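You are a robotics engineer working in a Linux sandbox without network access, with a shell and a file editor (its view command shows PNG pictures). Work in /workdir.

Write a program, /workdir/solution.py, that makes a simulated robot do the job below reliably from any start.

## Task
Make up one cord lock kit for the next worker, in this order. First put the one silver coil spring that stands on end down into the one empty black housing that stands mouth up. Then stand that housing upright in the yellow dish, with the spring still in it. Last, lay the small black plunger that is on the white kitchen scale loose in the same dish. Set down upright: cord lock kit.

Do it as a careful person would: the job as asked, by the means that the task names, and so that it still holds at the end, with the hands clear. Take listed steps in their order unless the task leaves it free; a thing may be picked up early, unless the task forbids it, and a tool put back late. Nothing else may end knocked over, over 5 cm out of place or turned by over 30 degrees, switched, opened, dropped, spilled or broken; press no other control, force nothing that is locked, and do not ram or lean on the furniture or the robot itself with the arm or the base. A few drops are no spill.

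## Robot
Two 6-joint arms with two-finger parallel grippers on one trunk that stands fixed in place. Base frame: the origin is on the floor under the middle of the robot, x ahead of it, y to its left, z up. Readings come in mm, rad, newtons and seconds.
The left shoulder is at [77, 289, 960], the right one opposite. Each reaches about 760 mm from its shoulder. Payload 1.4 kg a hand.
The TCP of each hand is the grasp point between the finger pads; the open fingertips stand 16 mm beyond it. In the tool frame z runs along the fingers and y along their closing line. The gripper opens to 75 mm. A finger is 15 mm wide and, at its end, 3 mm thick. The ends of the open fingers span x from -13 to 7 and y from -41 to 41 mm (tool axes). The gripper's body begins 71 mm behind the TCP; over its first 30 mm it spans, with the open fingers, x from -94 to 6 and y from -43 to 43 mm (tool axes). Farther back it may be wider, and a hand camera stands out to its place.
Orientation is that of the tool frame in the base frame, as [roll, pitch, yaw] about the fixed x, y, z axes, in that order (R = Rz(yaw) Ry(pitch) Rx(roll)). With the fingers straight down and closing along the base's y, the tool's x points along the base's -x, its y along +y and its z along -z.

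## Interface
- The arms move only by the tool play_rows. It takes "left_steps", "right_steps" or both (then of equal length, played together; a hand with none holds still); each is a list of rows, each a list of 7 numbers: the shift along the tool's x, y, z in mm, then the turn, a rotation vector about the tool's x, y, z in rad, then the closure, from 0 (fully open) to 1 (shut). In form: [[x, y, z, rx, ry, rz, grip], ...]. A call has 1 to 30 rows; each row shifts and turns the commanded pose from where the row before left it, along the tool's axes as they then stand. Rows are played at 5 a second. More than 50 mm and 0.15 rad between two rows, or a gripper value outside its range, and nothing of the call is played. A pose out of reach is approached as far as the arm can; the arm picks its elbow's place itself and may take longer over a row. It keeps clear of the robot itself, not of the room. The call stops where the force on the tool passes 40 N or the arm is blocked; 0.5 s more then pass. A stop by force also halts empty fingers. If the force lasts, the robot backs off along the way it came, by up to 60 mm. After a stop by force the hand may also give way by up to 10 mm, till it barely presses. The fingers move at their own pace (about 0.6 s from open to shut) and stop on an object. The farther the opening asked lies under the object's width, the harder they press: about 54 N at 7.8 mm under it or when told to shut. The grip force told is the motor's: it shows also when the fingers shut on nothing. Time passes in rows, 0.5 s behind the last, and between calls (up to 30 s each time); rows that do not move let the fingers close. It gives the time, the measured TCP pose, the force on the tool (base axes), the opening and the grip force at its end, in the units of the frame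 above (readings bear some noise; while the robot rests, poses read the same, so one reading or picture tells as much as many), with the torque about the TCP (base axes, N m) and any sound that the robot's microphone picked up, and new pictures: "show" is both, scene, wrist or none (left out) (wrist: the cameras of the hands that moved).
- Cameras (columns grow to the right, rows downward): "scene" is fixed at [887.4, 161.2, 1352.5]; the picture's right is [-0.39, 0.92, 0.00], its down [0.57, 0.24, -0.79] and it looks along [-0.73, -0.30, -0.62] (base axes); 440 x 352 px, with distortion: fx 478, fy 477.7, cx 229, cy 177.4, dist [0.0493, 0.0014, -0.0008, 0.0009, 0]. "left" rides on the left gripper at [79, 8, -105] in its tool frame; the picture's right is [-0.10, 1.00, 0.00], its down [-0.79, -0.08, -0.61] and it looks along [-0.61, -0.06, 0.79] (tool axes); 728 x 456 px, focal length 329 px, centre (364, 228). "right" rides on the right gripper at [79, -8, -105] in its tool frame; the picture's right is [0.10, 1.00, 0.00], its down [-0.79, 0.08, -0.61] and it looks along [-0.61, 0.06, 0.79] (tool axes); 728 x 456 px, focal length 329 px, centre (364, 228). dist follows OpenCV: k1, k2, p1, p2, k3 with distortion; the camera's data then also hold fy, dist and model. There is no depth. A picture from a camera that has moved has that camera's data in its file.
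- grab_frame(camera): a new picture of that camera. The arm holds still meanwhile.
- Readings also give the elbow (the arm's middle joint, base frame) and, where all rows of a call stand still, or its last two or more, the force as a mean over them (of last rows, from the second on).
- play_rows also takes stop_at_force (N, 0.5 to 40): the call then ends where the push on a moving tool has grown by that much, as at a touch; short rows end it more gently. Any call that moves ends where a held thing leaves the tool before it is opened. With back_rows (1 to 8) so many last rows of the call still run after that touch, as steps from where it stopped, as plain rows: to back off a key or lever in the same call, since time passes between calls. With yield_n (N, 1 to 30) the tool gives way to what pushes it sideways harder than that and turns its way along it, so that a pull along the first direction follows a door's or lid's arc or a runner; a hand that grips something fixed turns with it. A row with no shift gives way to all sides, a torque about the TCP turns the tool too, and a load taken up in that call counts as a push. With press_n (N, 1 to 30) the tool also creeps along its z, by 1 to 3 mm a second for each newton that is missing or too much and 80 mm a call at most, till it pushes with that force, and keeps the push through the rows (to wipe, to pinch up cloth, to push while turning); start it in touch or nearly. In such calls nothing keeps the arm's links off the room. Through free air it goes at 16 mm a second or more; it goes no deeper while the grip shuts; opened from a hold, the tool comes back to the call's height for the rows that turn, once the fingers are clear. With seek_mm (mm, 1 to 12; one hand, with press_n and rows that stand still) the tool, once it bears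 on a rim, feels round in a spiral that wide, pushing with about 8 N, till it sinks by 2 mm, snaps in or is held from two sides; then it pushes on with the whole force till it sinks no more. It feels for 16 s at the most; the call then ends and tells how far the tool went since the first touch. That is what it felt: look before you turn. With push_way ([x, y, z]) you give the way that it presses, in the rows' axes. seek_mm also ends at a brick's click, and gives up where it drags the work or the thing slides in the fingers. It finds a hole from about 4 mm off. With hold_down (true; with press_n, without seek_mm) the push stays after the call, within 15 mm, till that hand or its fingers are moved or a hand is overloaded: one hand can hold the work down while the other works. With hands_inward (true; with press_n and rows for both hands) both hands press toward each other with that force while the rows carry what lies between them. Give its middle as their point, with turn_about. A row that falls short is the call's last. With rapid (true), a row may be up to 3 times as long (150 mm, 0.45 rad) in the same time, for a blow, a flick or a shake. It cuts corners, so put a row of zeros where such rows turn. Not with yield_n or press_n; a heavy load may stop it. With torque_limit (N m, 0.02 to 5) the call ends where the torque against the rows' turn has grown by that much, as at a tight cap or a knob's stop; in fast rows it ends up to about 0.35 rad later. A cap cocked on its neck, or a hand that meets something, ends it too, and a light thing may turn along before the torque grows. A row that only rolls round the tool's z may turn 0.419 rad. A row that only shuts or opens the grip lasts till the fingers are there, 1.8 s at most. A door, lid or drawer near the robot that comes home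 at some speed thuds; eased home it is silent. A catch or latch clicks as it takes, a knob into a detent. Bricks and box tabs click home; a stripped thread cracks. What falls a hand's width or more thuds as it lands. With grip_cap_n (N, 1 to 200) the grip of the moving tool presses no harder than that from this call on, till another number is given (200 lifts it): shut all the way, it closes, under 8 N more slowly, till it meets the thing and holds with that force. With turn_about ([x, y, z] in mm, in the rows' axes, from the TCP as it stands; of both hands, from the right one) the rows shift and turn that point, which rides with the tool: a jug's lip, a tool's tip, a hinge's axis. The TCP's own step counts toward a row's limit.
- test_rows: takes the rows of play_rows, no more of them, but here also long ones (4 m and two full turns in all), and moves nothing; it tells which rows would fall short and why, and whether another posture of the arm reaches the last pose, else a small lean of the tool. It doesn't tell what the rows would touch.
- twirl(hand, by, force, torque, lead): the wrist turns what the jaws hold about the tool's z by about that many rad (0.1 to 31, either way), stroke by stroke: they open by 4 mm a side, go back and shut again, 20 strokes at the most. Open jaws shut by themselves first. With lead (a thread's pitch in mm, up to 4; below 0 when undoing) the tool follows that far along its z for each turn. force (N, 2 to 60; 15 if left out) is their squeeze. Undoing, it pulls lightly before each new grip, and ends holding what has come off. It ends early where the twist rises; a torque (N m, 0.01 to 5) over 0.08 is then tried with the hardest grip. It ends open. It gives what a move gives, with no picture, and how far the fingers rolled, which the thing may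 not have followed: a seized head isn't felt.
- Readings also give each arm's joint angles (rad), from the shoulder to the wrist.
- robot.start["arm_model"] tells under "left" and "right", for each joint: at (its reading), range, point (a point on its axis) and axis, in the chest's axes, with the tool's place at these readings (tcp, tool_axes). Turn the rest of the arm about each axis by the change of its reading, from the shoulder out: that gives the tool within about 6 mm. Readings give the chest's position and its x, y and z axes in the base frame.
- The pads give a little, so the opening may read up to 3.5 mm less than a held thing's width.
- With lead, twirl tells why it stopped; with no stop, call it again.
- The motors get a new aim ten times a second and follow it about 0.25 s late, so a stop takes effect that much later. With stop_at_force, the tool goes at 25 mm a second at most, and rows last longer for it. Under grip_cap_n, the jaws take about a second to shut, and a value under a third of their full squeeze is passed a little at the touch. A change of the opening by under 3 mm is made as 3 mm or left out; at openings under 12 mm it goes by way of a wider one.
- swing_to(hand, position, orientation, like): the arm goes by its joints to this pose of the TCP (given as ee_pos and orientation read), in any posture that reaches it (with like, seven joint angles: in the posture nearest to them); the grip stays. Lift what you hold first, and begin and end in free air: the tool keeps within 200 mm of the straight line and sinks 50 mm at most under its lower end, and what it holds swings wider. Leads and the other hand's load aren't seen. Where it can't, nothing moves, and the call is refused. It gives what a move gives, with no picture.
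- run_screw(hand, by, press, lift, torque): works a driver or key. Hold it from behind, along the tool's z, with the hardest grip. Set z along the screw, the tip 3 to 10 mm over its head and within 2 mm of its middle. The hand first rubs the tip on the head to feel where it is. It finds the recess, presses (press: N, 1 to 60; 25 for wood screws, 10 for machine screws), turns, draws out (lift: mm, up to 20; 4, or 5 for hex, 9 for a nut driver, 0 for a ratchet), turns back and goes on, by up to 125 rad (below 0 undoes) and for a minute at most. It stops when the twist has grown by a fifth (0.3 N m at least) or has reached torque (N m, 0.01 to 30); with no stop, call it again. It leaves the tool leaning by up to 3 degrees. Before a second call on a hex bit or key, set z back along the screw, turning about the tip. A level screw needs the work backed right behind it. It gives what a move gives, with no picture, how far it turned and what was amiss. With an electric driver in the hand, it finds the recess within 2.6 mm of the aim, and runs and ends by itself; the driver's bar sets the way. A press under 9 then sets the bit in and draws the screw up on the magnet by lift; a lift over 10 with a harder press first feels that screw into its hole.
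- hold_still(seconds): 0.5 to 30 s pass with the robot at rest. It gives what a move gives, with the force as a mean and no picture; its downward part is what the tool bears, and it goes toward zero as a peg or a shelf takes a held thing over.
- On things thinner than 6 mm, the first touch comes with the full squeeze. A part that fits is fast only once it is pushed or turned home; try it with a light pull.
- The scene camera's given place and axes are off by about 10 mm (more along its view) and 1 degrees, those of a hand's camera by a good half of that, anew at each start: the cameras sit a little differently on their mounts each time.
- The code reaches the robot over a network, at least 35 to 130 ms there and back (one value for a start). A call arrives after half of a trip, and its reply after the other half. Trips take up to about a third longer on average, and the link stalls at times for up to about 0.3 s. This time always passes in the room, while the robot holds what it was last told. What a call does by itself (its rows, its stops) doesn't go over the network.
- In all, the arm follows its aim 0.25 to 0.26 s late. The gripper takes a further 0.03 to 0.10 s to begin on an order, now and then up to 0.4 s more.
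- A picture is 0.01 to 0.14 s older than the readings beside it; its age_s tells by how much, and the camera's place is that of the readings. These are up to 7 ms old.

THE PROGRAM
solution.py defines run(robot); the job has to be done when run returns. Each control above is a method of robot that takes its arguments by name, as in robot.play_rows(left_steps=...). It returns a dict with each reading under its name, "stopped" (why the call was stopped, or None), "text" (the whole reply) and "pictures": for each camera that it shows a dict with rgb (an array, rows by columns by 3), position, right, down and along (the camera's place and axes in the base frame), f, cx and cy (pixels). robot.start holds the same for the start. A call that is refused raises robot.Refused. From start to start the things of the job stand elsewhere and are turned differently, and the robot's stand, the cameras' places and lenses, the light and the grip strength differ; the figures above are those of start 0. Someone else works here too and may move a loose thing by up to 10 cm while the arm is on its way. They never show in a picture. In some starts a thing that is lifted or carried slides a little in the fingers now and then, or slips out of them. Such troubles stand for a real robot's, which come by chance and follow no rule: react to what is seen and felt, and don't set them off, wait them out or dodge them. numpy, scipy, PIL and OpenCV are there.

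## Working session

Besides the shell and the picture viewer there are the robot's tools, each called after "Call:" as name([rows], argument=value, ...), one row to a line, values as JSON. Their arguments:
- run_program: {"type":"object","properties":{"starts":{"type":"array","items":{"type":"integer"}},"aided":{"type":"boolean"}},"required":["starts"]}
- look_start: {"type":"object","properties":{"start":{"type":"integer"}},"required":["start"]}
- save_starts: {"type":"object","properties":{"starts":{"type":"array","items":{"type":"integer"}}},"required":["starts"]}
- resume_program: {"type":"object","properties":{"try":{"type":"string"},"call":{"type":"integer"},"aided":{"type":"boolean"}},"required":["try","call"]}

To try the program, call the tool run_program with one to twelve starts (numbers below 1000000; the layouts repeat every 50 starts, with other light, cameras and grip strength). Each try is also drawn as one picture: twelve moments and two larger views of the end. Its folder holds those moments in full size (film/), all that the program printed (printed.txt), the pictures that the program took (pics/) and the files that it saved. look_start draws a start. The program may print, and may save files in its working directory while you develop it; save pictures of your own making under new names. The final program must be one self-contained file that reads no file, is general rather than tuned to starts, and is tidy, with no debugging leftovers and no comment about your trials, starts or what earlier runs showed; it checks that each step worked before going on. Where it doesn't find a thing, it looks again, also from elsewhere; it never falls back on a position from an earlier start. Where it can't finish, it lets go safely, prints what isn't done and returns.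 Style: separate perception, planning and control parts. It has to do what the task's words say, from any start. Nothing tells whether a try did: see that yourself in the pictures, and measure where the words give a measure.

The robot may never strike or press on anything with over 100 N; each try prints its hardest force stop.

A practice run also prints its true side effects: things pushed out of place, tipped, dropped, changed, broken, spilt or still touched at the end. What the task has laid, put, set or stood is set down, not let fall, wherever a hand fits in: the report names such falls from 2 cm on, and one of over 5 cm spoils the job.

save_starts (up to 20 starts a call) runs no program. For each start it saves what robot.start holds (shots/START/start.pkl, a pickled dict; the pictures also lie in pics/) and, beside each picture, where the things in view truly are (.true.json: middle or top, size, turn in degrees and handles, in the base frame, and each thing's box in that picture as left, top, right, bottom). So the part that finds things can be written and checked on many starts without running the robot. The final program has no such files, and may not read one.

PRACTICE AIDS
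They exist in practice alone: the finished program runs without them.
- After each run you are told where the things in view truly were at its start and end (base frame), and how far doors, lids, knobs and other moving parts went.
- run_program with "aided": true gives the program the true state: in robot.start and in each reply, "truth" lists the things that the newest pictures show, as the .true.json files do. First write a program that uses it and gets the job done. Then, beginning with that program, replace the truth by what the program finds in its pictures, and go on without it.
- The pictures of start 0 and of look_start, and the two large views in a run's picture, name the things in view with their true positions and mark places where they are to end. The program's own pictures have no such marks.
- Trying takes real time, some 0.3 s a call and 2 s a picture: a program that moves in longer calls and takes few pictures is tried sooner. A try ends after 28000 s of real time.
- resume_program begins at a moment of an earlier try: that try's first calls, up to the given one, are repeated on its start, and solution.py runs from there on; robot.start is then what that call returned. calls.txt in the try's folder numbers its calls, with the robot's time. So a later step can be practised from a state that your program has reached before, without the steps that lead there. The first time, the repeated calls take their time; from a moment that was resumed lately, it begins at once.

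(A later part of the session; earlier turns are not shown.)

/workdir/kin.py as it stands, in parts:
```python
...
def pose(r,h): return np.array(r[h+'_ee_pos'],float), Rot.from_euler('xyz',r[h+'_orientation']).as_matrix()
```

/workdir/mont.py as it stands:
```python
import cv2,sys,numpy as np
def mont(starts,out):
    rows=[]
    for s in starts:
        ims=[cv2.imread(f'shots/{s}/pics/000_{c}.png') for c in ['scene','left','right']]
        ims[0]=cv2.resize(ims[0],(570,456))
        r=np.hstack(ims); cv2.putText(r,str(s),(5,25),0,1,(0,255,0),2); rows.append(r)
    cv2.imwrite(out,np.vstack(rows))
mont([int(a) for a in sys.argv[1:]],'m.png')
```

View /workdir/m.png

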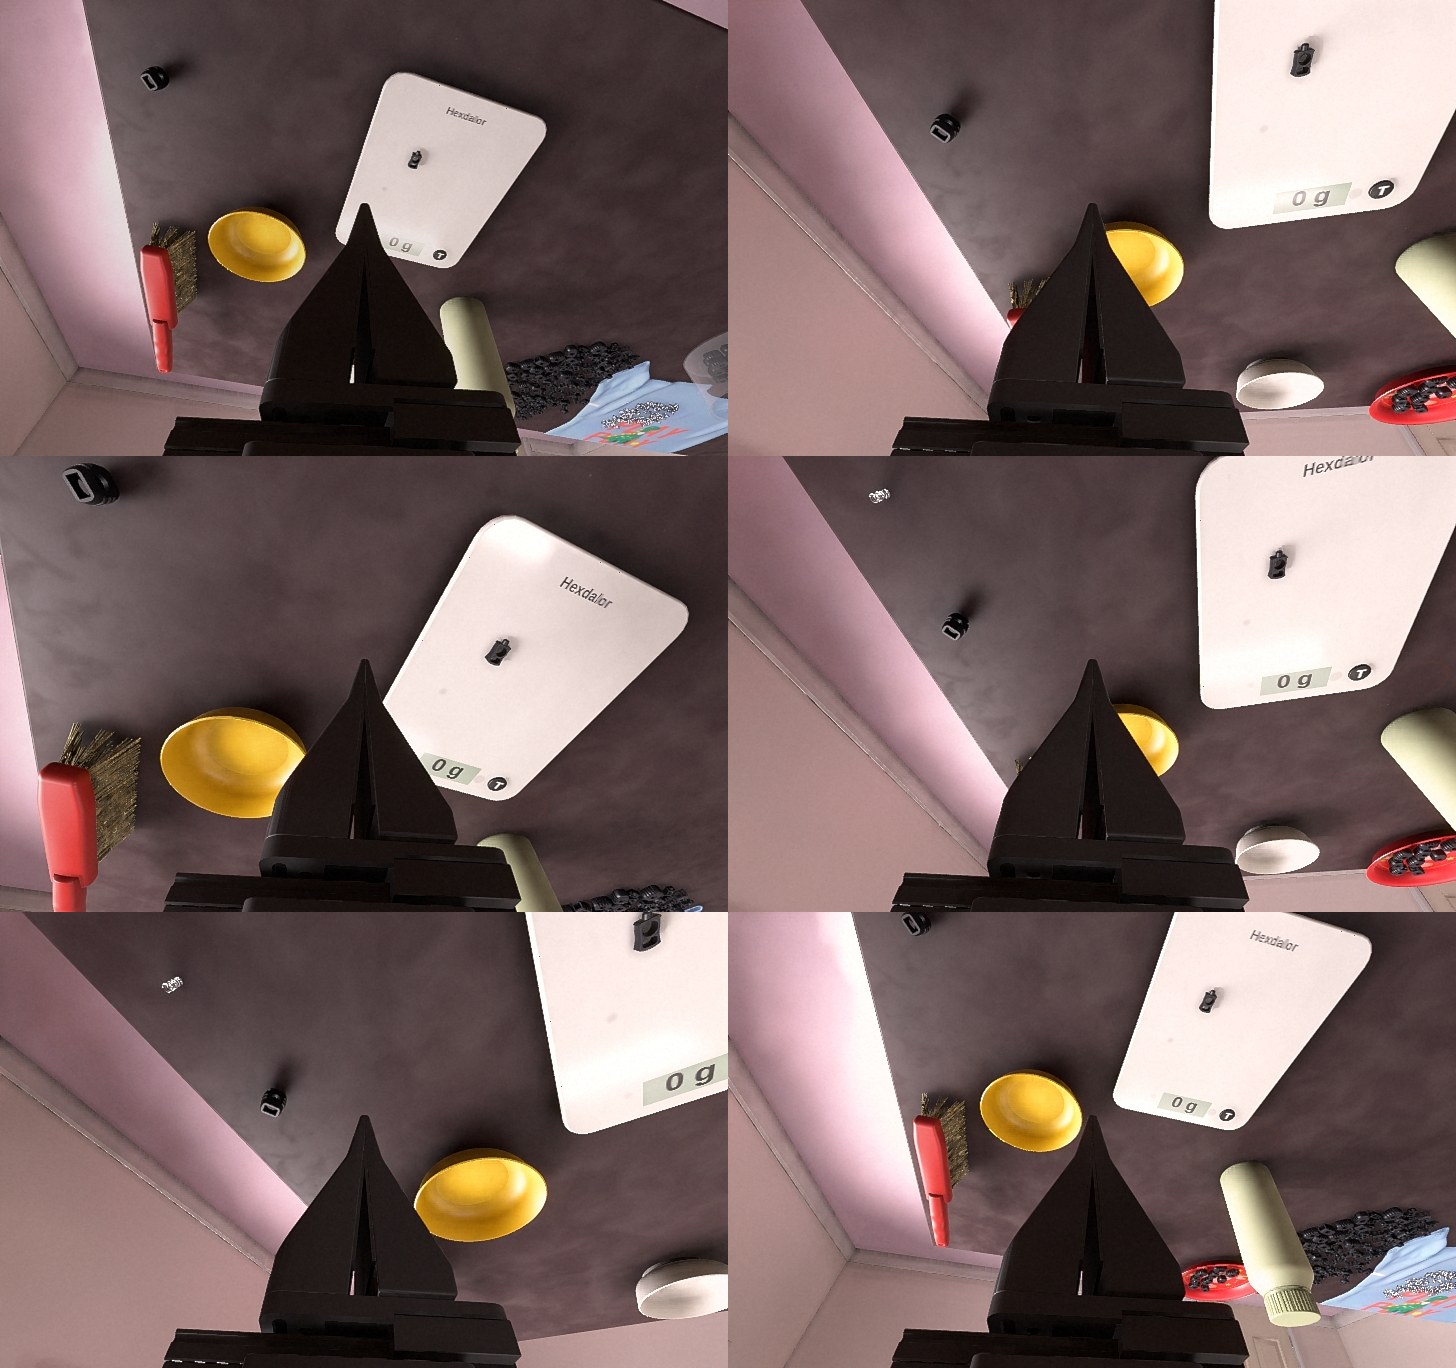

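```bash
cd /workdir; cat > scalefit.py <<'E'
import numpy as np,cv2,pickle
from scipy.spatial.transform import Rotation as Rot
from scipy.optimize import least_squares
from scipy.ndimage import map_coordinates
from kin import *
def outline(a=110,b=85,rc=16,n=6):
    P=[];N=[]
    for sx in (1,-1):
        for t in np.arange(-b+rc+1,b-rc,4): P.append([sx*a,t]);N.append([sx,0])
        for t in np.arange(-a+rc+1,a-rc,4): P.append([t,sx*b]);N.append([0,sx])
        for sy in (1,-1):
            for th in (np.arange(n)+.5)/n*np.pi/2:
                d=np.array([sx*np.cos(th),sy*np.sin(th)]);P.append(np.array([sx*(a-rc),sy*(b-rc)])+rc*d);N.append(d)
    return np.array(P,float),np.array(N,float)
def proj(X,p,R,f=328.6):
    c=(X-p)@R
    return np.stack([364+f*c[...,0]/c[...,2],228+f*c[...,1]/c[...,2]],-1)
def campose(pic):
    R=np.stack([pic['right'],pic['down'],pic['along']],1);return np.array(pic['position'],float),Rot.from_matrix(R).as_matrix()
def model(sc,cam,t,rc=16,dz=0,da=0,db=0):
    P,N=outline(rc=16);corner=(np.abs(N)>1e-6).all(1)
    P=P+np.sign(P)*[da,db]*(np.abs(N)>1e-6)
    P[corner]+= (rc-16)*(N[corner]-np.sign(N[corner]))
    X=np.c_[P+sc[:2],np.full(len(P),768.-dz)]
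    near=((cam[:2]-X[:,:2])*N).sum(1)>0
    X[near,2]=768-t
    return X,np.c_[-N[:,1],N[:,0],0*N[:,0]],np.c_[N,0*N[:,0]],corner
def measure(img,sc,p,R,w,t=6):
    X,Tn,N,cor=model(sc,p,t)
    u=proj(X,p,R);tn=proj(X+Tn*.1,p,R)-u;tn/=np.linalg.norm(tn,axis=1)[:,None]
    n=np.c_[tn[:,1],-tn[:,0]];n*=np.sign(((proj(X+N*.1,p,R)-u)*n).sum(1))[:,None]
    s=np.arange(-w,w+.01,.25)
    pts=u[:,None]+n[:,None]*s[None,:,None]
    prof=np.mean([map_coordinates(img,[(pts+k*tn[:,None])[...,1]-.5,(pts+k*tn[:,None])[...,0]-.5],order=1,cval=np.nan) for k in (-1,0,1)],0)
    ok=np.isfinite(prof).all(1);prof=np.nan_to_num(prof)
    g=prof[:,:-4]-prof[:,4:];k=g.argmax(1);sm=s[2:-2]
    off=np.zeros(len(u))
    for i in range(len(u)):
        a,b=max(0,k[i]-5),k[i]+6;ww=np.clip(g[i,a:b]-.3*g[i,k[i]],0,None)+1e-9;off[i]=(ww*sm[a:b]).sum()/ww.sum()
    ok&=g.max(1)>25
    e=u+n*off[:,None]
    fin=(e[:,1]>165)&(np.abs(e[:,0]-364)<(e[:,1]-160)*.6+15)|(e[:,1]>365)
    return e,n,ok&~fin
def fit(pic,sc):
    img=pic['rgb'].min(2).astype(np.float32)
    p0,R0=campose(pic)
    best=None
    m=(img>0.6*np.percentile(img,97)).astype(np.uint8)
    gx=cv2.GaussianBlur(img,(0,0),3)
    def P(x): return p0+x[:3],Rot.from_rotvec(x[3:]).as_matrix()@R0
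    for tr in range(12):
        x=np.zeros(6) if tr==0 else np.r_[np.random.randn(3)*5,np.random.randn(3)*.03]
        for w in (25,14,8,4,3):
            p,R=P(x);e,n,ok=measure(img,sc,p,R,w)
            if ok.sum()<20: break
            def res(x):
                p,R=P(x);X=model(sc,p,6)[0]
                return np.r_[((proj(X,p,R)-e)*n).sum(1)[ok],x[:3]/100,x[3:]/.5]
            x=least_squares(res,x,loss='cauchy',f_scale=w/6,x_scale=[1,1,1,.003,.003,.003]).x
        else:
            r=res(x)[:-6];sc_=(np.abs(r)<.7).sum()
            if best is None or sc_>best[0]: best=(sc_,P(x),e,n,ok&(np.abs(((proj(model(sc,P(x)[0],6)[0],*P(x))-e)*n).sum(1))<1.2))
            if sc_>.85*ok.sum() and tr>0: break
    return best
if __name__=='__main__':
  for s in (0,8,26):
    L=pickle.load(open(f'runs/004_start{s}/log.pkl','rb'))
    sc=np.array([t for t in L[0][2]['truth'] if t['name']=='kitchen scale'][0]['centre'])
    out=[]
    for tag,st,r in L[1:]:
        if tag not in 'vb' or not tag: continue
        h=st['h'];pic=r['pictures'][h];b=fit(pic,sc)
        if b is None: continue
        p0,R0=campose(pic)
        out.append(dict(h=h,tag=tag,cam=(p0,R0),fit=b[1],e=b[2],n=b[3],ok=b[4],score=b[0],tcp=pose(r,h),q=np.array(r[h+'_joint angles'])[J],cmd=(st['p'],st['R']),sc=sc))
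    st0={k:v for k,v in L[0][2].items() if k!='pictures'}
    pickle.dump((st0,out),open(f'cal{s}.pkl','wb'));print(s,len(out))
E
time python3 scalefit.py; python3 -c "
import pickle,numpy as np
from scalefit import *
np.set_printoptions(suppress=True,linewidth=200,precision=1)
st0,O=pickle.load(open('cal26.pkl','rb'))
for o in O[:48]:
    p0,R0=o['cam'];p,R=o['fit'];tp,tR=o['tcp'];dR=R@R0.T
    print(o['h'][0],o['tag'],o['score'],tp,'dcam',p-p0,'dtcp',p+dR@(tp-p0)-tp,'rot tool',np.degrees(tR.T@Rot.from_matrix(dR).as_rotvec()),'q',(o['q']*57.3).round())
"
```

```text
0 75
8 76
26 76
r v 114 [307.6   6.8 983.6] dcam [-17.   11.5   1.2] dtcp [-11.2   1.4   3.2] rot tool [ 4.  -1.7  2.9] q [47. 37. 54. 88. 89. 33.]
r b 106 [303.2   1.4 974.2] dcam [-8.7 -5.6 -9.5] dtcp [-5.7 -8.6 -8.1] rot tool [ 0.6 -1.1  1.8] q [47. 36. 59. 86. 90. 33.]
r b 114 [304.6  -1.  983.1] dcam [-18.   15.2   4.5] dtcp [-12.1   3.8   6.3] rot tool [ 4.7 -1.5  2.8] q [47. 34. 59. 85. 90. 32.]
r b 112 [305.6  -0.8 976.7] dcam [-18.1  16.4   5. ] dtcp [-12.2   4.5   6.8] rot tool [ 5.  -1.5  2.9] q [47. 36. 59. 86. 90. 32.]
r b 111 [302.3  -0.6 981.5] dcam [-19.   13.7   2.5] dtcp [-13.3   3.5   4.3] rot tool [ 4.3 -1.6  2.5] q [47. 34. 59. 85. 90. 33.]
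r b 110 [302.8  -0.3 982.6] dcam [-15.8   8.8   0.5] dtcp [-10.8   0.2   2.2] rot tool [ 3.4 -1.4  2.4] q [47. 34. 59. 86. 90. 33.]
r b 109 [303.3  -0.6 979.6] dcam [-15.3   6.1  -2.2] dtcp [-10.4  -1.4  -0.4] rot tool [ 2.8 -1.5  2.3] q [47. 34. 59. 85. 90. 33.]
r v 98 [372.6 -64.3 911.2] dcam [-10.1   7.1  -3.1] dtcp [-8.  -0.9 -0.2] rot tool [ 2.1 -2.2  2.4] q [32. 34. 76. 69. 90. 47.]
r v 113 [373.5 -27.4 864.5] dcam [-10.4   1.4  -2.4] dtcp [-5.2 -5.4 -1.7] rot tool [ 2.4 -1.3  2.7] q [37. 50. 61. 73. 84. 17.]
r v 118 [340.1 -55.5 913.1] dcam [-12.3   8.4  -2.7] dtcp [-9.9  0.2  0.5] rot tool [ 2.2 -2.5  2.3] q [36. 28. 84. 67. 89. 52.]
r v 59 [348.6 -89.9 887.9] dcam [ 27.7  18.3 -37. ] dtcp [ 28.7  10.3 -33.4] rot tool [ 1.7 -2.7  2.4] q [30. 25. 94. 60. 90. 61.]
r b 58 [348.2 -90.2 886.6] dcam [ 28.9  22.3 -46.7] dtcp [ 31.9  13.3 -41.3] rot tool [ 1.2 -3.9  2.7] q [30. 26. 95. 60. 90. 61.]
r b 61 [348.5 -92.  892.9] dcam [ 31.9  15.5 -34.2] dtcp [ 31.3   8.2 -32. ] rot tool [ 1.8 -1.8  2.3] q [29. 24. 96. 59. 90. 61.]
r b 60 [349.8 -91.2 886. ] dcam [ 42.2   1.8 -12. ] dtcp [ 33.9  -0.9 -16.3] rot tool [3.1 3.1 0.7] q [29. 26. 95. 60. 90. 61.]
r b 60 [347.8 -88.8 892. ] dcam [ 33.8  18.  -39.9] dtcp [ 33.9  10.9 -37.2] rot tool [ 1.6 -2.1  2.2] q [30. 24. 95. 59. 90. 61.]
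r b 61 [351.6 -88.1 895.6] dcam [ 30.9  18.3 -39.7] dtcp [ 31.5  10.7 -36.5] rot tool [ 1.6 -2.4  2.3] q [30. 24. 94. 60. 90. 61.]
r b 59 [348.  -90.7 887.4] dcam [ 29.5  17.4 -36. ] dtcp [ 29.8  10.  -33.1] rot tool [ 1.7 -2.2  2.2] q [30. 25. 95. 59. 90. 61.]
r v 138 [364.5 -24.9 987. ] dcam [-9.9  3.5 -2.5] dtcp [-6.5 -3.6 -0.8] rot tool [ 2.3 -1.2  2.4] q [40. 38. 52. 85. 93. 30.]
r v 63 [ 314.9 -110.4  981. ] dcam [ 37.7  17.5 -46.1] dtcp [ 36.5  10.7 -43.8] rot tool [ 1.9 -1.7  2. ] q [29. 13. 90. 77. 90. 67.]
r v 118 [306.7  -1.8 959.3] dcam [-14.9   5.7   3.5] dtcp [-8.7 -2.7  3.9] rot tool [ 3.8 -0.5  2.5] q [48. 35. 63. 81. 90. 18.]
r v 61 [284.1 -99.4 922.6] dcam [62.5 -3.2 65.1] dtcp [ 37.9 -10.5  63.4] rot tool [12.7  4.   0.5] q [ 29.  11. 108.  65.  82.  85.]
r b 60 [284.5 -98.9 921.3] dcam [69.   3.1 69.5] dtcp [42.3 -6.4 68.9] rot tool [14.2  3.7  0.6] q [ 29.  11. 108.  65.  82.  85.]
r b 51 [ 282.8 -101.1  924.3] dcam [ 40.5  18.1 -32.1] dtcp [ 37.2   8.9 -28.6] rot tool [ 2.6 -2.9  2.5] q [ 29.  10. 109.  65.  82.  85.]
r b 50 [286.2 -99.5 921.8] dcam [ 45.1  13.9 -23. ] dtcp [ 38.5   5.7 -20.8] rot tool [ 3.9 -1.6  2.2] q [ 29.  11. 108.  65.  82.  85.]
r b 62 [282.3 -98.6 924.4] dcam [ 67.2 -16.   64.9] dtcp [ 41.2 -18.7  60.8] rot tool [12.   6.1 -0. ] q [ 30.  10. 109.  65.  82.  85.]
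r b 64 [284.4 -97.2 926.7] dcam [ 95.9 -32.9  70.3] dtcp [ 61.9 -30.5  63.4] rot tool [14.4 10.3 -1.1] q [ 30.  10. 108.  65.  82.  85.]
r b 60 [281.  -99.8 919.9] dcam [62.1  3.9 68.2] dtcp [37.5 -5.9 68.1] rot tool [13.4  3.   0.7] q [ 29.  10. 109.  64.  82.  85.]
r v 115 [375.9 -27.9 893.6] dcam [-10.6   1.4   1.2] dtcp [-5.7 -5.8  1.7] rot tool [ 2.8 -0.6  2.6] q [39. 44. 64. 71. 90. 13.]
r v 110 [320.1  -9.  947.9] dcam [-14.6  10.9   3.6] dtcp [-9.4  0.5  5.2] rot tool [ 4.2 -1.3  2.7] q [45. 36. 64. 80. 90. 30.]
r v 127 [307.9  -2.4 956.1] dcam [-14.1  -0.6   0.6] dtcp [-8.1 -7.1 -0.4] rot tool [ 3.  -0.1  2.5] q [47. 25. 78. 66. 84.  8.]
r v 120 [360.3 -23.3 971.3] dcam [-10.4  -3.7   2.4] dtcp [-4.9 -7.4  1.2] rot tool [2.  0.8 2.2] q [ 45.  42.  49.  87.  90. -21.]
r b 114 [355.8 -34.5 961.6] dcam [-10.   -3.8   2.4] dtcp [-4.7 -7.6  1. ] rot tool [1.9 0.8 2.1] q [ 44.  40.  55.  85.  90. -22.]
r v 88 [371.2 -40.1 853.4] dcam [113.7 -49.1  60.8] dtcp [ 58.9 -30.9  36.6] rot tool [ 3.3 27.4 -5.1] q [35. 39. 81. 59. 90. 55.]
r v 63 [318.3 -37.2 887.4] dcam [-16.  11.   4.] dtcp [-6.2 -0.1  2.8] rot tool [5.2 2.7 3. ] q [ 51.  42.  72.  75.  99. -11.]
r v 53 [360.8 -85.2 916.1] dcam [ 31.   15.8 -41.6] dtcp [ 30.1   8.4 -38.8] rot tool [ 1.8 -2.1  2.2] q [29. 25. 88. 66. 90. 68.]
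r v 80 [310.  -17.3 862.2] dcam [ -3.6  -7.6 -20.5] dtcp [ -0.9  -6.3 -18.2] rot tool [-1.  -1.5  1.4] q [46. 35. 85. 58. 90. 20.]
r b 75 [308.2 -15.7 854.7] dcam [ -8.4  -4.3 -14.1] dtcp [ -5.   -5.3 -12.3] rot tool [ 0.2 -1.3  1.4] q [47. 37. 85. 59. 90. 20.]
r v 120 [376.2 -46.6 965.7] dcam [-11.6  -4.2   0.8] dtcp [-6.2 -8.1  0.4] rot tool [2.  0.6 2.1] q [ 42.  32.  67.  73.  93. -19.]
r v 79 [380.4 -42.3 868.4] dcam [-10.7  -4.8   2.9] dtcp [-5.  -9.2  1.7] rot tool [2.2 0.8 2.2] q [ 41.  42.  72.  64.  90. -21.]
r v 102 [ 352.2 -111.9  894.3] dcam [-10.1   4.5  -3.1] dtcp [-7.8 -2.4 -1.2] rot tool [ 2.  -1.5  2.2] q [29. 26. 92. 62. 90. 34.]
r v 149 [350.2 -64.7 861.2] dcam [-8.9  3.9 -2.5] dtcp [-6.3 -3.7 -2. ] rot tool [ 2.1 -1.5  2.4] q [31. 30. 94. 51. 81. 34.]
r b 144 [345.7 -64.8 851. ] dcam [-9.4  4.7 -2.9] dtcp [-7.  -2.7 -2.4] rot tool [ 2.2 -1.4  2.3] q [32. 32. 95. 51. 81. 34.]
r v 131 [363.6 -68.8 952.5] dcam [-9.8  5.7 -0.5] dtcp [-7.3 -2.3  1.6] rot tool [ 2.4 -1.7  2.5] q [33. 31. 71. 76. 89. 38.]
l v 90 [428.   95.8 915.7] dcam [-2.  11.3 -0.1] dtcp [-2.8  5.2 -2.8] rot tool [1.6 2.2 1.1] q [24. 39. 66. 74. 90. 61.]
l b 88 [430.1  98.6 914.8] dcam [-1.  12.4 -0.3] dtcp [-1.8  6.6 -2.9] rot tool [1.7 2.1 0.8] q [23. 39. 66. 74. 90. 61.]
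l b 89 [430.1  95.4 912.2] dcam [-2.3 11.9 -0.1] dtcp [-3.2  5.4 -3. ] rot tool [1.8 2.4 1. ] q [24. 40. 66. 74. 90. 61.]
l b 88 [431.4  97.7 907.7] dcam [-0.7 11.3 -0.8] dtcp [-1.8  6.  -3.5] rot tool [1.4 2.1 0.8] q [23. 41. 65. 74. 90. 61.]
l b 89 [430.9  95.6 917.1] dcam [-2.  10.9  0.1] dtcp [-2.7  4.9 -2.6] rot tool [1.6 2.2 1. ] q [24. 39. 66. 74. 90. 61.]
real	1m14.754s
user	1m13.567s
sys	0m0.338s
```

```bash
cd /workdir; cat > calfit.py <<'E'
import pickle,numpy as np,sys
from scalefit import *
np.set_printoptions(suppress=True,linewidth=220,precision=2)
def grav(K,q):
    p,R,A,P,F=K.fk(q,True)
    coms=[(1,(K.pt[1]+K.pt[2])/2,1.4),(2,(K.pt[2]+K.pt[3])/2,1.0),(3,(K.pt[3]+K.pt[4])/2,.45),(4,(K.pt[4]+K.pt[5])/2,.4),(5,K.pt[5]+[0,0,-50],.7)]
    t=np.zeros(6)
    for k,c,m in coms:
        X=F[k][0]@c+F[k][1]
        for j in range(k+1): t[j]+=A[j]@np.cross((X-P[j])/1000,[0,0,-9.81*m])
    return t
def good(o):
    P,N=outline();c=[(o['ok']&(N@d>.9)).sum() for d in ([1,0],[-1,0],[0,1],[0,-1])]
    dp=np.linalg.norm(o['fit'][0]-o['cam'][0])
    return min(c)>=3 and dp<35
def load(s,h):
    st0,O=pickle.load(open(f'cal{s}.pkl','rb'));K=Kin(st0,h)
    O=[o for o in O if o['h']==h and good(o)]
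    for o in O:
        o['qm']=K.ik(*o['tcp'],o['q']);o['tau']=grav(K,o['qm']);o['J']=K.jac(o['qm'])
        o['mount']=(o['tcp'][1].T@(o['cam'][0]-o['tcp'][0]),o['tcp'][1].T@o['cam'][1])
    return K,O
def fitit(K,O,use,verbose=True):
    mp=np.mean([o['mount'][0] for o in O],0);mR=Rot.from_matrix([o['mount'][1] for o in O]).mean().as_matrix()
    for o in O:
        R=o['cam'][1]@mR.T;o['qc']=K.ik(o['cam'][0]-R@mp,R,o['qm'])
    spec=dict(off=(6,.03),mt=(3,6.),mr=(3,.012),k=(6,.01),t=(1,2.),rc=(1,4.),ab=(2,1.),f=(1,5.),sc=(2,.3),base=(6,1.),gain=(6,.02),noise=(6*len(O),.001))
    sig=np.concatenate([np.full(spec[k][0],spec[k][1]) for k in use]);idx={};n=0
    for k in use: idx[k]=slice(n,n+spec[k][0]);n+=spec[k][0]
    def get(x,k): return (x*sig)[idx[k]] if k in idx else np.zeros(spec[k][0])
    def res(x,raw=False):
        out=[];g={k:get(x,k) for k in spec};Rm=Rot.from_rotvec(g['mr']).as_matrix()@mR;Rb=Rot.from_rotvec(g['base'][3:]*.01).as_matrix()
        for i,o in enumerate(O):
            q=o[QK]+g['off']+g['k']*o['tau']+g['gain']*(o[QK]-K.at)+g['noise'][6*i:6*i+6]
            p,R=K.fk(q);p=Rb@(p-K.base)+K.base+g['base'][:3]*5;R=Rb@R
            pc=p+R@(mp+g['mt']);Rc=R@Rm
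            X=model(o['sc']+np.r_[g['sc'],0],o['fit'][0],6+g['t'][0],16+g['rc'][0],0,*g['ab'])[0]
            out.append(((proj(X,pc,Rc,328.6+g['f'][0])-o['e'])*o['n']).sum(1)[o['ok']])
        if raw: return out
        return np.r_[np.concatenate(out)/.3/3,x]
    x=least_squares(res,np.zeros(n),loss='soft_l1',max_nfev=12).x
    r=res(x,True)
    print(use,'rms',np.sqrt(np.mean(np.concatenate(r)**2)).round(3))
    for k in use:
        if k!='noise': print('   ',k,get(x,k)*(57.3 if k in('off','mr','k') else 1),end='')
    print()
    return x,r,get
QK='qc'
if __name__=='__main__':
  for s in (0,8,26):
    for h in ('right','left'):
        K,O=load(s,h);print('=====',s,h,len(O), 'mount sd',np.std([o['mount'][0] for o in O],0))
        if len(O)<8: continue
        fitit(K,O,['off','mt','mr','t','rc','ab','sc'])
        fitit(K,O,['off','mt','mr','t','rc','ab','sc','k','f'])
E
time python3 calfit.py
```

```text
===== 0 right 16 mount sd [0.56 0.23 0.27]
['off', 'mt', 'mr', 't', 'rc', 'ab', 'sc'] rms 1.17
    off [-0.18  0.57 -0.01  1.1   0.03 -0.81]    mt [-9.46  3.46  2.84]    mr [ 0.21  0.1  -0.2 ]    t [-1.39]    rc [3.84]    ab [-0.46  0.19]    sc [-0.56  0.41]
['off', 'mt', 'mr', 't', 'rc', 'ab', 'sc', 'k', 'f'] rms 1.053
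    off [-0.45 -1.71  1.95  0.55 -0.49 -0.97]    mt [-15.38   4.07  13.96]    mr [ 0.52  0.43 -0.23]    t [0.39]    rc [3.18]    ab [-0.47  0.49]    sc [-0.71  0.57]    k [-0.    0.07 -0.17  1.49  0.6   0.02]    f [-5.8]
===== 0 left 9 mount sd [0.16 0.14 0.15]
['off', 'mt', 'mr', 't', 'rc', 'ab', 'sc'] rms 1.093
    off [-0.69 -0.21  1.77 -1.88 -2.25 -0.82]    mt [  8.2    4.19 -14.08]    mr [0.25 0.27 0.03]    t [6.64]    rc [4.27]    ab [0.96 1.12]    sc [-1.39 -0.47]
['off', 'mt', 'mr', 't', 'rc', 'ab', 'sc', 'k', 'f'] rms 0.822
    off [-0.98 -3.69  9.64 -1.51 -2.55 -0.92]    mt [ 3.4   0.78 -3.13]    mr [-0.52  0.75  0.11]    t [1.05]    rc [5.01]    ab [2.33 1.92]    sc [-2.53  0.01]    k [-0.    0.15 -1.39  2.01  5.16  0.  ]    f [-6.48]
===== 8 right 14 mount sd [0.73 0.73 0.17]
['off', 'mt', 'mr', 't', 'rc', 'ab', 'sc'] rms 0.723
    off [ 0.61  0.37  0.31  1.22  1.09 -2.05]    mt [-5.67 -2.3  -1.37]    mr [-0.76 -0.78 -0.16]    t [-3.66]    rc [3.75]    ab [1.72 1.37]    sc [-4.08 -0.32]
['off', 'mt', 'mr', 't', 'rc', 'ab', 'sc', 'k', 'f'] rms 0.703
    off [ 0.11  0.9   0.28  1.24  0.81 -2.34]    mt [-3.81 -2.3   2.32]    mr [-0.65 -1.   -0.3 ]    t [-0.86]    rc [3.11]    ab [1.5  1.07]    sc [-0.12 -0.01]    k [ 0.   -0.05 -0.13  0.88  0.2   0.  ]    f [1.25]
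===== 8 left 28 mount sd [0.19 0.19 0.14]
['off', 'mt', 'mr', 't', 'rc', 'ab', 'sc'] rms 1.173
    off [ 0.65 -0.23  1.47  0.    0.86 -1.96]    mt [ 0.51  3.27 -3.33]    mr [0.56 0.05 0.13]    t [-1.23]    rc [4.7]    ab [0.48 0.8 ]    sc [-8.47  0.15]
['off', 'mt', 'mr', 't', 'rc', 'ab', 'sc', 'k', 'f'] rms 1.151
    off [ 0.67  0.47  1.63 -0.2   1.03 -1.99]    mt [-0.17  4.2  -4.54]    mr [0.77 0.19 0.11]    t [-0.81]    rc [4.94]    ab [0.91 1.07]    sc [-6.8  -0.05]    k [-0.   -0.06 -0.   -0.7  -0.11  0.01]    f [-1.16]
===== 26 right 11 mount sd [0.24 0.61 0.23]
['off', 'mt', 'mr', 't', 'rc', 'ab', 'sc'] rms 1.173
    off [0.25 0.35 0.7  0.27 1.58 2.07]    mt [ 7.76 -0.77 -2.99]    mr [-0.17 -1.02  0.25]    t [1.02]    rc [2.87]    ab [-0.37  0.65]    sc [-3.72  1.1 ]
['off', 'mt', 'mr', 't', 'rc', 'ab', 'sc', 'k', 'f'] rms 0.854
    off [-0.53 -5.48  4.17 -1.04  0.56  1.84]    mt [-0.04  3.91 14.7 ]    mr [ 0.96 -0.29  0.1 ]    t [2.87]    rc [2.37]    ab [-0.16  0.56]    sc [-2.6  -0.23]    k [-0.    0.21 -0.08  1.34  3.81  0.01]    f [-6.76]
===== 26 left 8 mount sd [0.17 0.2  0.17]
['off', 'mt', 'mr', 't', 'rc', 'ab', 'sc'] rms 0.75
    off [-0.77  0.17  0.94 -0.93 -1.83 -1.65]    mt [-2.21  3.64 -0.56]    mr [0.35 0.65 0.1 ]    t [8.5]    rc [4.75]    ab [-0.29 -0.14]    sc [-0.46  0.08]
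['off', 'mt', 'mr', 't', 'rc', 'ab', 'sc', 'k', 'f'] rms 0.646
    off [-0.98 -1.91  4.29 -0.72 -2.2  -1.69]    mt [-5.53  1.69  6.9 ]    mr [-0.24  0.99  0.14]    t [0.29]    rc [4.48]    ab [-0.05  0.18]    sc [-0.1  -0.17]    k [ 0.    0.1  -0.64  1.75  2.02  0.  ]    f [-3.76]
real	0m25.741s
user	0m33.770s
sys	0m0.186s
```

```bash
cd /workdir; cat > calfit2.py <<'E'
from calfit import *
from scipy.sparse import lil_matrix
def projd(X,p,R,f,k1,cx,cy):
    c=(X-p)@R;xy=c[:,:2]/c[:,2:];r2=(xy**2).sum(1,keepdims=True)
    return np.array([364+cx,228+cy])+f*xy*(1+k1*r2)
for s in (0,8,26):
  for h in ('right','left'):
    K,O=load(s,h)
    for intr in (0,1):
        def res(x,raw=False):
            g=x[:10];out=[]
            for i,o in enumerate(O):
                d=x[10+6*i:16+6*i];p=o['fit'][0]+d[:3];R=Rot.from_rotvec(d[3:]/300).as_matrix()@o['fit'][1]
                X=model(o['sc'],o['fit'][0],6+g[0],20+g[1],g[8],0,g[2])[0]
                out.append(((projd(X,p,R,328.6+g[3]*intr,g[4]*.01*intr,g[5]*intr,g[6]*intr)-o['e'])*o['n']).sum(1)[o['ok']]+g[7]*.2)
            if raw: return out
            return np.r_[np.concatenate(out)/.3,x[:10]/5,x[10:]/20]
        r=least_squares(res,np.zeros(10+6*len(O)),loss='soft_l1',max_nfev=15)
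        print(s,h,len(O),intr,'rms',np.sqrt(np.mean(np.concatenate(res(r.x,True))**2)).round(3),'t,rc,db,f,k1,cx,cy,bias,dz',r.x[:9])
E
time python3 calfit2.py
```

```text
0 right 16 0 rms 0.174 t,rc,db,f,k1,cx,cy,bias,dz [-2.44 -0.18  0.13 -0.    0.   -0.    0.    2.37  0.86]
0 right 16 1 rms 0.171 t,rc,db,f,k1,cx,cy,bias,dz [-4.   -0.89 -0.13 -4.2  -0.31  1.15 -2.16  5.85 -0.12]
0 left 9 0 rms 0.111 t,rc,db,f,k1,cx,cy,bias,dz [-1.45  1.56  0.1  -0.   -0.    0.    0.   -1.27  0.79]
0 left 9 1 rms 0.109 t,rc,db,f,k1,cx,cy,bias,dz [-1.58  1.47  0.11 -0.   -0.46  0.51  0.57 -1.03  0.78]
8 right 14 0 rms 0.172 t,rc,db,f,k1,cx,cy,bias,dz [-2.06 -0.57 -0.08  0.   -0.    0.    0.    4.3   1.67]
8 right 14 1 rms 0.165 t,rc,db,f,k1,cx,cy,bias,dz [-2.95 -1.56 -0.25 -4.81 -0.58 -0.22  0.52 10.81  1.82]
8 left 28 0 rms 0.16 t,rc,db,f,k1,cx,cy,bias,dz [-3.55  1.2   0.14  0.    0.    0.    0.   -1.59  0.61]
8 left 28 1 rms 0.154 t,rc,db,f,k1,cx,cy,bias,dz [-4.41 -0.35 -0.34 -5.43 -0.44 -0.54 -0.68 10.7   0.63]
26 right 11 0 rms 0.167 t,rc,db,f,k1,cx,cy,bias,dz [-1.35 -0.17 -0.12 -0.    0.    0.   -0.    2.59  1.16]
26 right 11 1 rms 0.167 t,rc,db,f,k1,cx,cy,bias,dz [-1.42 -0.35 -0.22 -0.65 -0.26 -0.73  0.44  3.57  1.2 ]
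26 left 8 0 rms 0.163 t,rc,db,f,k1,cx,cy,bias,dz [-0.15  0.68  0.2  -0.    0.    0.    0.   -0.82  0.02]
26 left 8 1 rms 0.161 t,rc,db,f,k1,cx,cy,bias,dz [-0.46  0.59  0.26  0.58 -0.47  1.11  1.89 -0.26  0.43]
real	1m7.559s
user	1m16.331s
sys	0m0.214s
```

```bash
cd /workdir; cat > calfit3.py <<'E'
from calfit import *
import calfit
for s,h in ((8,'left'),(0,'right')):
    K,O=load(s,h)
    mp=np.mean([o['mount'][0] for o in O],0);mR=Rot.from_matrix([o['mount'][1] for o in O]).mean().as_matrix()
    for o in O:
        R=o['cam'][1]@mR.T;o['qc']=K.ik(o['cam'][0]-R@mp,R,o['qm'])
    # linearised per-image
    def res(x,raw=False):
        out=[];Rm=Rot.from_rotvec(x[9:12]*.01).as_matrix()@mR
        for i,o in enumerate(O):
            p,R=K.fk(o['qc']+x[:6]*.03+x[14+6*i:20+6*i]*.004)
            X=model(o['sc'],o['fit'][0],4+x[12],20)[0]
            out.append(((proj(X,p+R@(mp+x[6:9]*6),R@Rm)-o['e'])*o['n']).sum(1)[o['ok']]+x[13]*.2)
        if raw: return out
        return np.r_[np.concatenate(out)/.3,x]
    x=least_squares(res,np.zeros(14+6*len(O)),loss='linear',max_nfev=10).x
    print(s,h,'rms',np.sqrt(np.mean(np.concatenate(res(x,True))**2)),x[:6]*.03*57.3,x[6:9]*6,x[9:12]*.57,x[12:14])
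    np.set_printoptions(precision=1)
    for i,o in enumerate(O):
        print(o['tag'],(o['qc']*1e3).round(),'res mrad',x[14+6*i:20+6*i]*4,'cam-tcp',(o['qc']-o['qm'])*1e3,'tau',o['tau'])
E
time python3 calfit3.py
```

```text
8 left rms 0.1631781717188699 [ 0.12  1.31 -0.34  0.04  0.96 -2.37] [-1.73  1.8  -6.01] [0.19 0.21 0.23] [-0.62  0.82]
b [ 531.  872.  807. 1467. 1568. 1041.] res mrad [ 0.7 -0.9  0.2 -1.  -0.8  2.1] cam-tcp [-0.2 -1.4  1.9 -0.1  1.1 -0.4] tau [ 0.  11.6  5.2  0.2 -0.  -0. ]
b [ 535.  832.  820. 1457. 1569. 1047.] res mrad [ 2.6 -2.6 -0.7 -1.4 -2.1  3. ] cam-tcp [-0.8 -1.6  2.6 -0.8  0.5 -1.3] tau [ 0.  11.5  5.2  0.2 -0.   0. ]
b [ 535.  844.  825. 1461. 1568. 1048.] res mrad [ 3.  -2.   0.6 -0.4 -1.5  2.5] cam-tcp [ 0.2  1.6 -3.8  2.7  1.3 -0.7] tau [ 0.  11.5  5.2  0.2  0.   0. ]
b [ 536.  845.  830. 1454. 1568. 1048.] res mrad [ 1.7 -1.3 -0.6 -1.8 -1.1  2.6] cam-tcp [-0.2  0.5 -1.5  0.9  1.1 -0.7] tau [ 0.  11.5  5.2  0.2  0.   0. ]
v [ 561.  796. 1215. 1037. 1430. -507.] res mrad [ 2.4 -1.   2.7 -2.   0.6  0.1] cam-tcp [ 0.1 -0.5  1.1 -0.4 -0.6  0. ] tau [ 0.  11.3  5.3  0.3  0.1  0. ]
v [ 671.  931.  766. 1425. 1564.  -97.] res mrad [-2.9 -0.8 -0.4 -0.1 -0.5 -0.2] cam-tcp [ 0.3 -0.6  0.9 -0.5  0.4 -0.1] tau [ 0.  12.   5.2  0.2  0.   0. ]
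v [ 660.  962.  622. 1509. 1564.   93.] res mrad [ 3.3 -0.6 -1.4 -0.4 -0.6  0.6] cam-tcp [-0.2  4.  -7.4  4.4 -0.5  0.2] tau [ 0.  12.1  5.2  0.2 -0.   0. ]
b [ 653.  962.  625. 1508. 1564.   94.] res mrad [-2.1 -0.2 -1.7 -1.1 -0.3  1. ] cam-tcp [-0.3 -1.9  3.2 -1.5 -0.6 -0.9] tau [ 0.  12.1  5.2  0.2 -0.   0. ]
b [ 663.  985.  593. 1506. 1564.  102.] res mrad [ 3.5  0.2 -1.9 -2.3 -0.2  1.9] cam-tcp [ 0.5 -3.   6.7 -3.4  0.2 -0.5] tau [ 0.  12.2  5.2  0.3  0.   0. ]
b [ 663.  914.  763. 1461. 1564.  101.] res mrad [ 0.8  0.4  0.1  1.4 -0.5  1.3] cam-tcp [-0.4 -0.4  1.2 -0.1 -0.3  0.9] tau [ 0.  11.9  5.2  0.2 -0.   0. ]
b [ 662.  883.  771. 1452. 1564.  103.] res mrad [ 1.5 -0.8 -0.9  0.5  0.3  2. ] cam-tcp [-0.   0.6 -1.5  1.2  0.2 -0.9] tau [ 0.  11.7  5.2  0.2  0.   0. ]
b [ 663.  902.  760. 1462. 1564.  103.] res mrad [ 1.2 -0.8  0.3  2.   0.5  1.8] cam-tcp [-0.1 -0.4  1.5 -1.5  0.2  1.2] tau [ 0.  11.8  5.2  0.2  0.   0. ]
b [ 661.  900.  787. 1445. 1564.  103.] res mrad [ 2.2  0.3 -1.   0.1 -0.3  1.5] cam-tcp [ 0.1 -0.1  0.2  0.6 -0.8  0.3] tau [ 0.  11.8  5.2  0.2 -0.   0. ]
v [ 801.  614. 1528.  904. 1642. -113.] res mrad [-6.2  1.9  4.1 -3.2  0.2 -3.8] cam-tcp [ 0.4 -0.8  1.8 -1.5 -1.1  0.2] tau [ 0.  10.   5.1  0.3 -0.1  0. ]
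v [ 643.  813. 1047. 1248. 1576. -627.] res mrad [-1.8 -2.1  1.1  0.5 -0.7 -2.4] cam-tcp [ 0.5  0.1  0.6 -0.7 -0.4  0.7] tau [ 0.  11.4  5.3  0.2 -0.   0. ]
v [ 645.  617. 1429.  977. 1722.  349.] res mrad [-2.5  2.2 -0.6 -0.   0.7 -0.6] cam-tcp [ 0.1 -0.7  1.2 -0.1  0.6 -0.3] tau [ 0.  10.2  5.3  0.4 -0.1  0. ]
b [ 646.  617. 1444.  972. 1723.  346.] res mrad [-2.3  1.8  1.2 -0.7  1.5 -0.8] cam-tcp [-0.3  1.  -1.7  2.2 -0.4  0.6] tau [ 0.  10.1  5.3  0.3 -0.1  0. ]
b [ 657.  616. 1429.  981. 1726.  356.] res mrad [ 3.6  2.9 -0.7  1.1  1.9 -0.9] cam-tcp [-0.1 -0.6  0.3  0.4  0.6  0.3] tau [ 0.  10.1  5.3  0.3 -0.1  0. ]
b [ 651.  626. 1432.  984. 1726.  352.] res mrad [ 2.7  2.2  1.5  0.3  2.2 -0.2] cam-tcp [-0.5  1.  -2.5  1.6 -0.2 -0.6] tau [ 0.  10.2  5.2  0.3 -0.1  0. ]
b [ 654.  586. 1447.  973. 1726.  355.] res mrad [-0.3  1.7 -0.3  0.   1.8 -0.4] cam-tcp [ 0.3 -0.6 -0.2  0.6  1.1 -0.6] tau [ 0.  10.   5.3  0.4 -0.1  0. ]
b [ 653.  598. 1419.  987. 1726.  355.] res mrad [ 0.5  0.8  0.1  0.5  1.8 -0.4] cam-tcp [-0.2  1.1 -1.4  0.4 -0.3 -0.1] tau [ 0.  10.1  5.3  0.4 -0.1  0. ]
b [ 653.  611. 1444.  971. 1726.  355.] res mrad [1.1 1.  1.2 0.6 2.4 0.3] cam-tcp [-0.4  2.1 -2.7  1.8  0.8  0. ] tau [ 0.  10.1  5.3  0.3 -0.1  0. ]
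v [ 587.  789.  977. 1339. 1575. -183.] res mrad [ 2.6 -1.2 -0.2  1.  -0.5  0.1] cam-tcp [-0.4 -1.6  2.1 -1.2 -1.4 -0.9] tau [ 0.  11.3  5.3  0.2 -0.   0. ]
v [ 673.  917. 1068. 1120. 1573.  -51.] res mrad [-5.3  1.  -3.9  1.5 -0.4 -2.5] cam-tcp [ 0.1 -1.2  2.5 -1.   0.2  0.4] tau [ 0.  11.9  5.2  0.2 -0.   0. ]
v [ 650.  682. 1162. 1166. 1635. -669.] res mrad [-0.9  0.3  1.7  0.3 -2.8 -3.7] cam-tcp [ 0.  -0.7  2.4 -1.8 -0.9  0.7] tau [ 0.  10.8  5.4  0.4 -0.   0. ]
v [ 636.  768.  991. 1348. 1572. -846.] res mrad [-1.3 -1.3 -0.1  1.9 -2.1 -3.4] cam-tcp [ 0.8  0.2 -0.2  0.7 -0.2  1.7] tau [ 0.  11.1  5.3  0.2 -0.   0. ]
b [ 626.  779.  963. 1368. 1572. -856.] res mrad [-6.2 -1.4  0.1  1.7 -1.8 -3.4] cam-tcp [ 0.  -1.1  2.  -0.6  0.3 -0.3] tau [ 0.  11.2  5.3  0.2 -0.   0. ]
v [ 671.  842.  949. 1329. 1571.  204.] res mrad [-1.7  0.5 -0.7  1.   2.6  1.3] cam-tcp [-0.4 -1.7  2.8 -1.5 -0.6  0.3] tau [ 0.  11.6  5.3  0.2 -0.   0. ]
0 right rms 0.17573986960483673 [ 0.3  1.3 -1.1  1.8  0.7 -0.6] [-8.3  1.8  2.5] [-0.1 -0.  -0.1] [-0.6  0.7]
v [ 815.  542. 1058. 1526. 1562.  752.] res mrad [ 0.2  0.8 -0.1 -2.2 -0.7  0.2] cam-tcp [-0.2 -0.2  0.5 -0.3  0.4 -0. ] tau [ 0.   9.5  5.1  0.2  0.  -0. ]
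b [ 812.  526. 1112. 1503. 1563.  750.] res mrad [ 1.5  1.7  0.9 -0.9 -1.1 -0.7] cam-tcp [-0.6 -1.2  2.4 -1.4 -0.9 -0.7] tau [ 0.   9.4  5.2  0.2  0.  -0. ]
b [ 809.  499. 1129. 1491. 1563.  746.] res mrad [-1.6  0.5  0.2 -0.9 -0.7 -0.9] cam-tcp [-0.8 -0.4  1.7 -0.9 -0.5 -1.3] tau [0.  9.2 5.2 0.2 0.  0. ]
b [ 806.  520. 1103. 1502. 1563.  743.] res mrad [-2.6  0.9  0.4 -0.4  0.1 -0.5] cam-tcp [-0.1  2.3 -4.4  2.3  0.7 -0.9] tau [ 0.   9.3  5.2  0.2  0.  -0. ]
b [ 815.  517. 1122. 1501. 1563.  754.] res mrad [ 2.7  0.4  1.6 -1.3 -0.4  0.6] cam-tcp [-0.6  1.7 -2.4  1.6 -0.5 -0.5] tau [ 0.   9.3  5.2  0.2  0.  -0. ]
b [ 814.  513. 1145. 1478. 1564.  754.] res mrad [ 2.1  1.3  1.8 -0.9 -0.6  0. ] cam-tcp [ 0.4  0.5 -1.9  0.8  0.8  0.5] tau [ 0.   9.3  5.2  0.2  0.  -0. ]
b [ 814.  507. 1165. 1466. 1564.  754.] res mrad [ 1.8  0.8  0.8 -1.4 -0.8 -0.1] cam-tcp [-0.2 -1.6  4.  -3.4 -0.4 -0. ] tau [ 0.   9.3  5.2  0.2  0.  -0. ]
v [ 680.  489. 1131. 1440. 1634.  693.] res mrad [-2.6  1.  -1.7  0.7 -1.9 -1. ] cam-tcp [-0.9  0.9 -0.8  0.3 -0.4 -0.8] tau [ 0.   9.2  5.3  0.3 -0.   0. ]
v [ 650.  597. 1343. 1176. 1567.  387.] res mrad [-2.4  0.2 -3.   0.3  0.1  0.8] cam-tcp [-0.1 -1.1  1.9 -1.4  0.8  0.2] tau [ 0.  10.   5.2  0.2  0.   0. ]
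v [ 775.  513. 1267. 1360. 1567.  712.] res mrad [-3.4  0.4  0.9 -1.6 -0.2 -1.3] cam-tcp [ 0.3  0.8 -0.9 -0.2  0.6  0.3] tau [ 0.   9.4  5.2  0.2  0.  -0. ]
v [ 819.  343. 1462. 1135. 1514.  321.] res mrad [-2.1 -1.9  5.3  0.9  4.3 -2.5] cam-tcp [ 0.5 -1.   0.5  1.   0.8  0.4] tau [0.  8.4 5.6 0.5 0.  0. ]
v [ 757.  586. 1055. 1475. 1568. -198.] res mrad [ 1.3 -1.4 -1.4 -0.4 -1.8 -0.3] cam-tcp [-1.  -6.7 11.3 -6.   0.1 -0.9] tau [ 0.   9.9  5.2  0.2 -0.   0. ]
v [ 722.  486. 1217. 1302. 1658. -162.] res mrad [ 1.8  1.  -0.9  0.8 -1.2  1.3] cam-tcp [-0.7 -7.4 12.5 -6.6  1.2 -1.1] tau [ 0.   9.4  5.4  0.4 -0.1  0. ]
v [ 535.  398. 1793.  850. 1425.  780.] res mrad [ 0.3 -4.2 -0.8  4.   3.9  2.1] cam-tcp [-0.1  2.3 -5.3  3.6 -0.2 -0.5] tau [ 0.   8.3  5.   0.3  0.1 -0. ]
b [ 545.  426. 1792.  846. 1425.  789.] res mrad [ 5.6 -1.3 -2.4  4.3  3.6  2.1] cam-tcp [-1.6  1.  -2.8  2.  -2.4 -2. ] tau [ 0.   8.4  4.9  0.3  0.1 -0. ]
v [ 560.  437. 1352. 1330. 1563.  835.] res mrad [-2.6  0.  -1.9 -0.4 -2.5 -0.1] cam-tcp [-1.2  2.3 -3.1  0.4 -1.8  0. ] tau [0.  8.8 5.3 0.2 0.  0. ]
real	0m22.312s
user	0m23.644s
sys	0m0.202s
```

```bash
cd /workdir; python3 mont.py 15 17 32 12; python3 -c "
import cv2;a=cv2.imread('m.png');cv2.imwrite('m.png',cv2.resize(a,None,fx=.8,fy=.8,interpolation=cv2.INTER_AREA))"
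```

```text
(no output)
```

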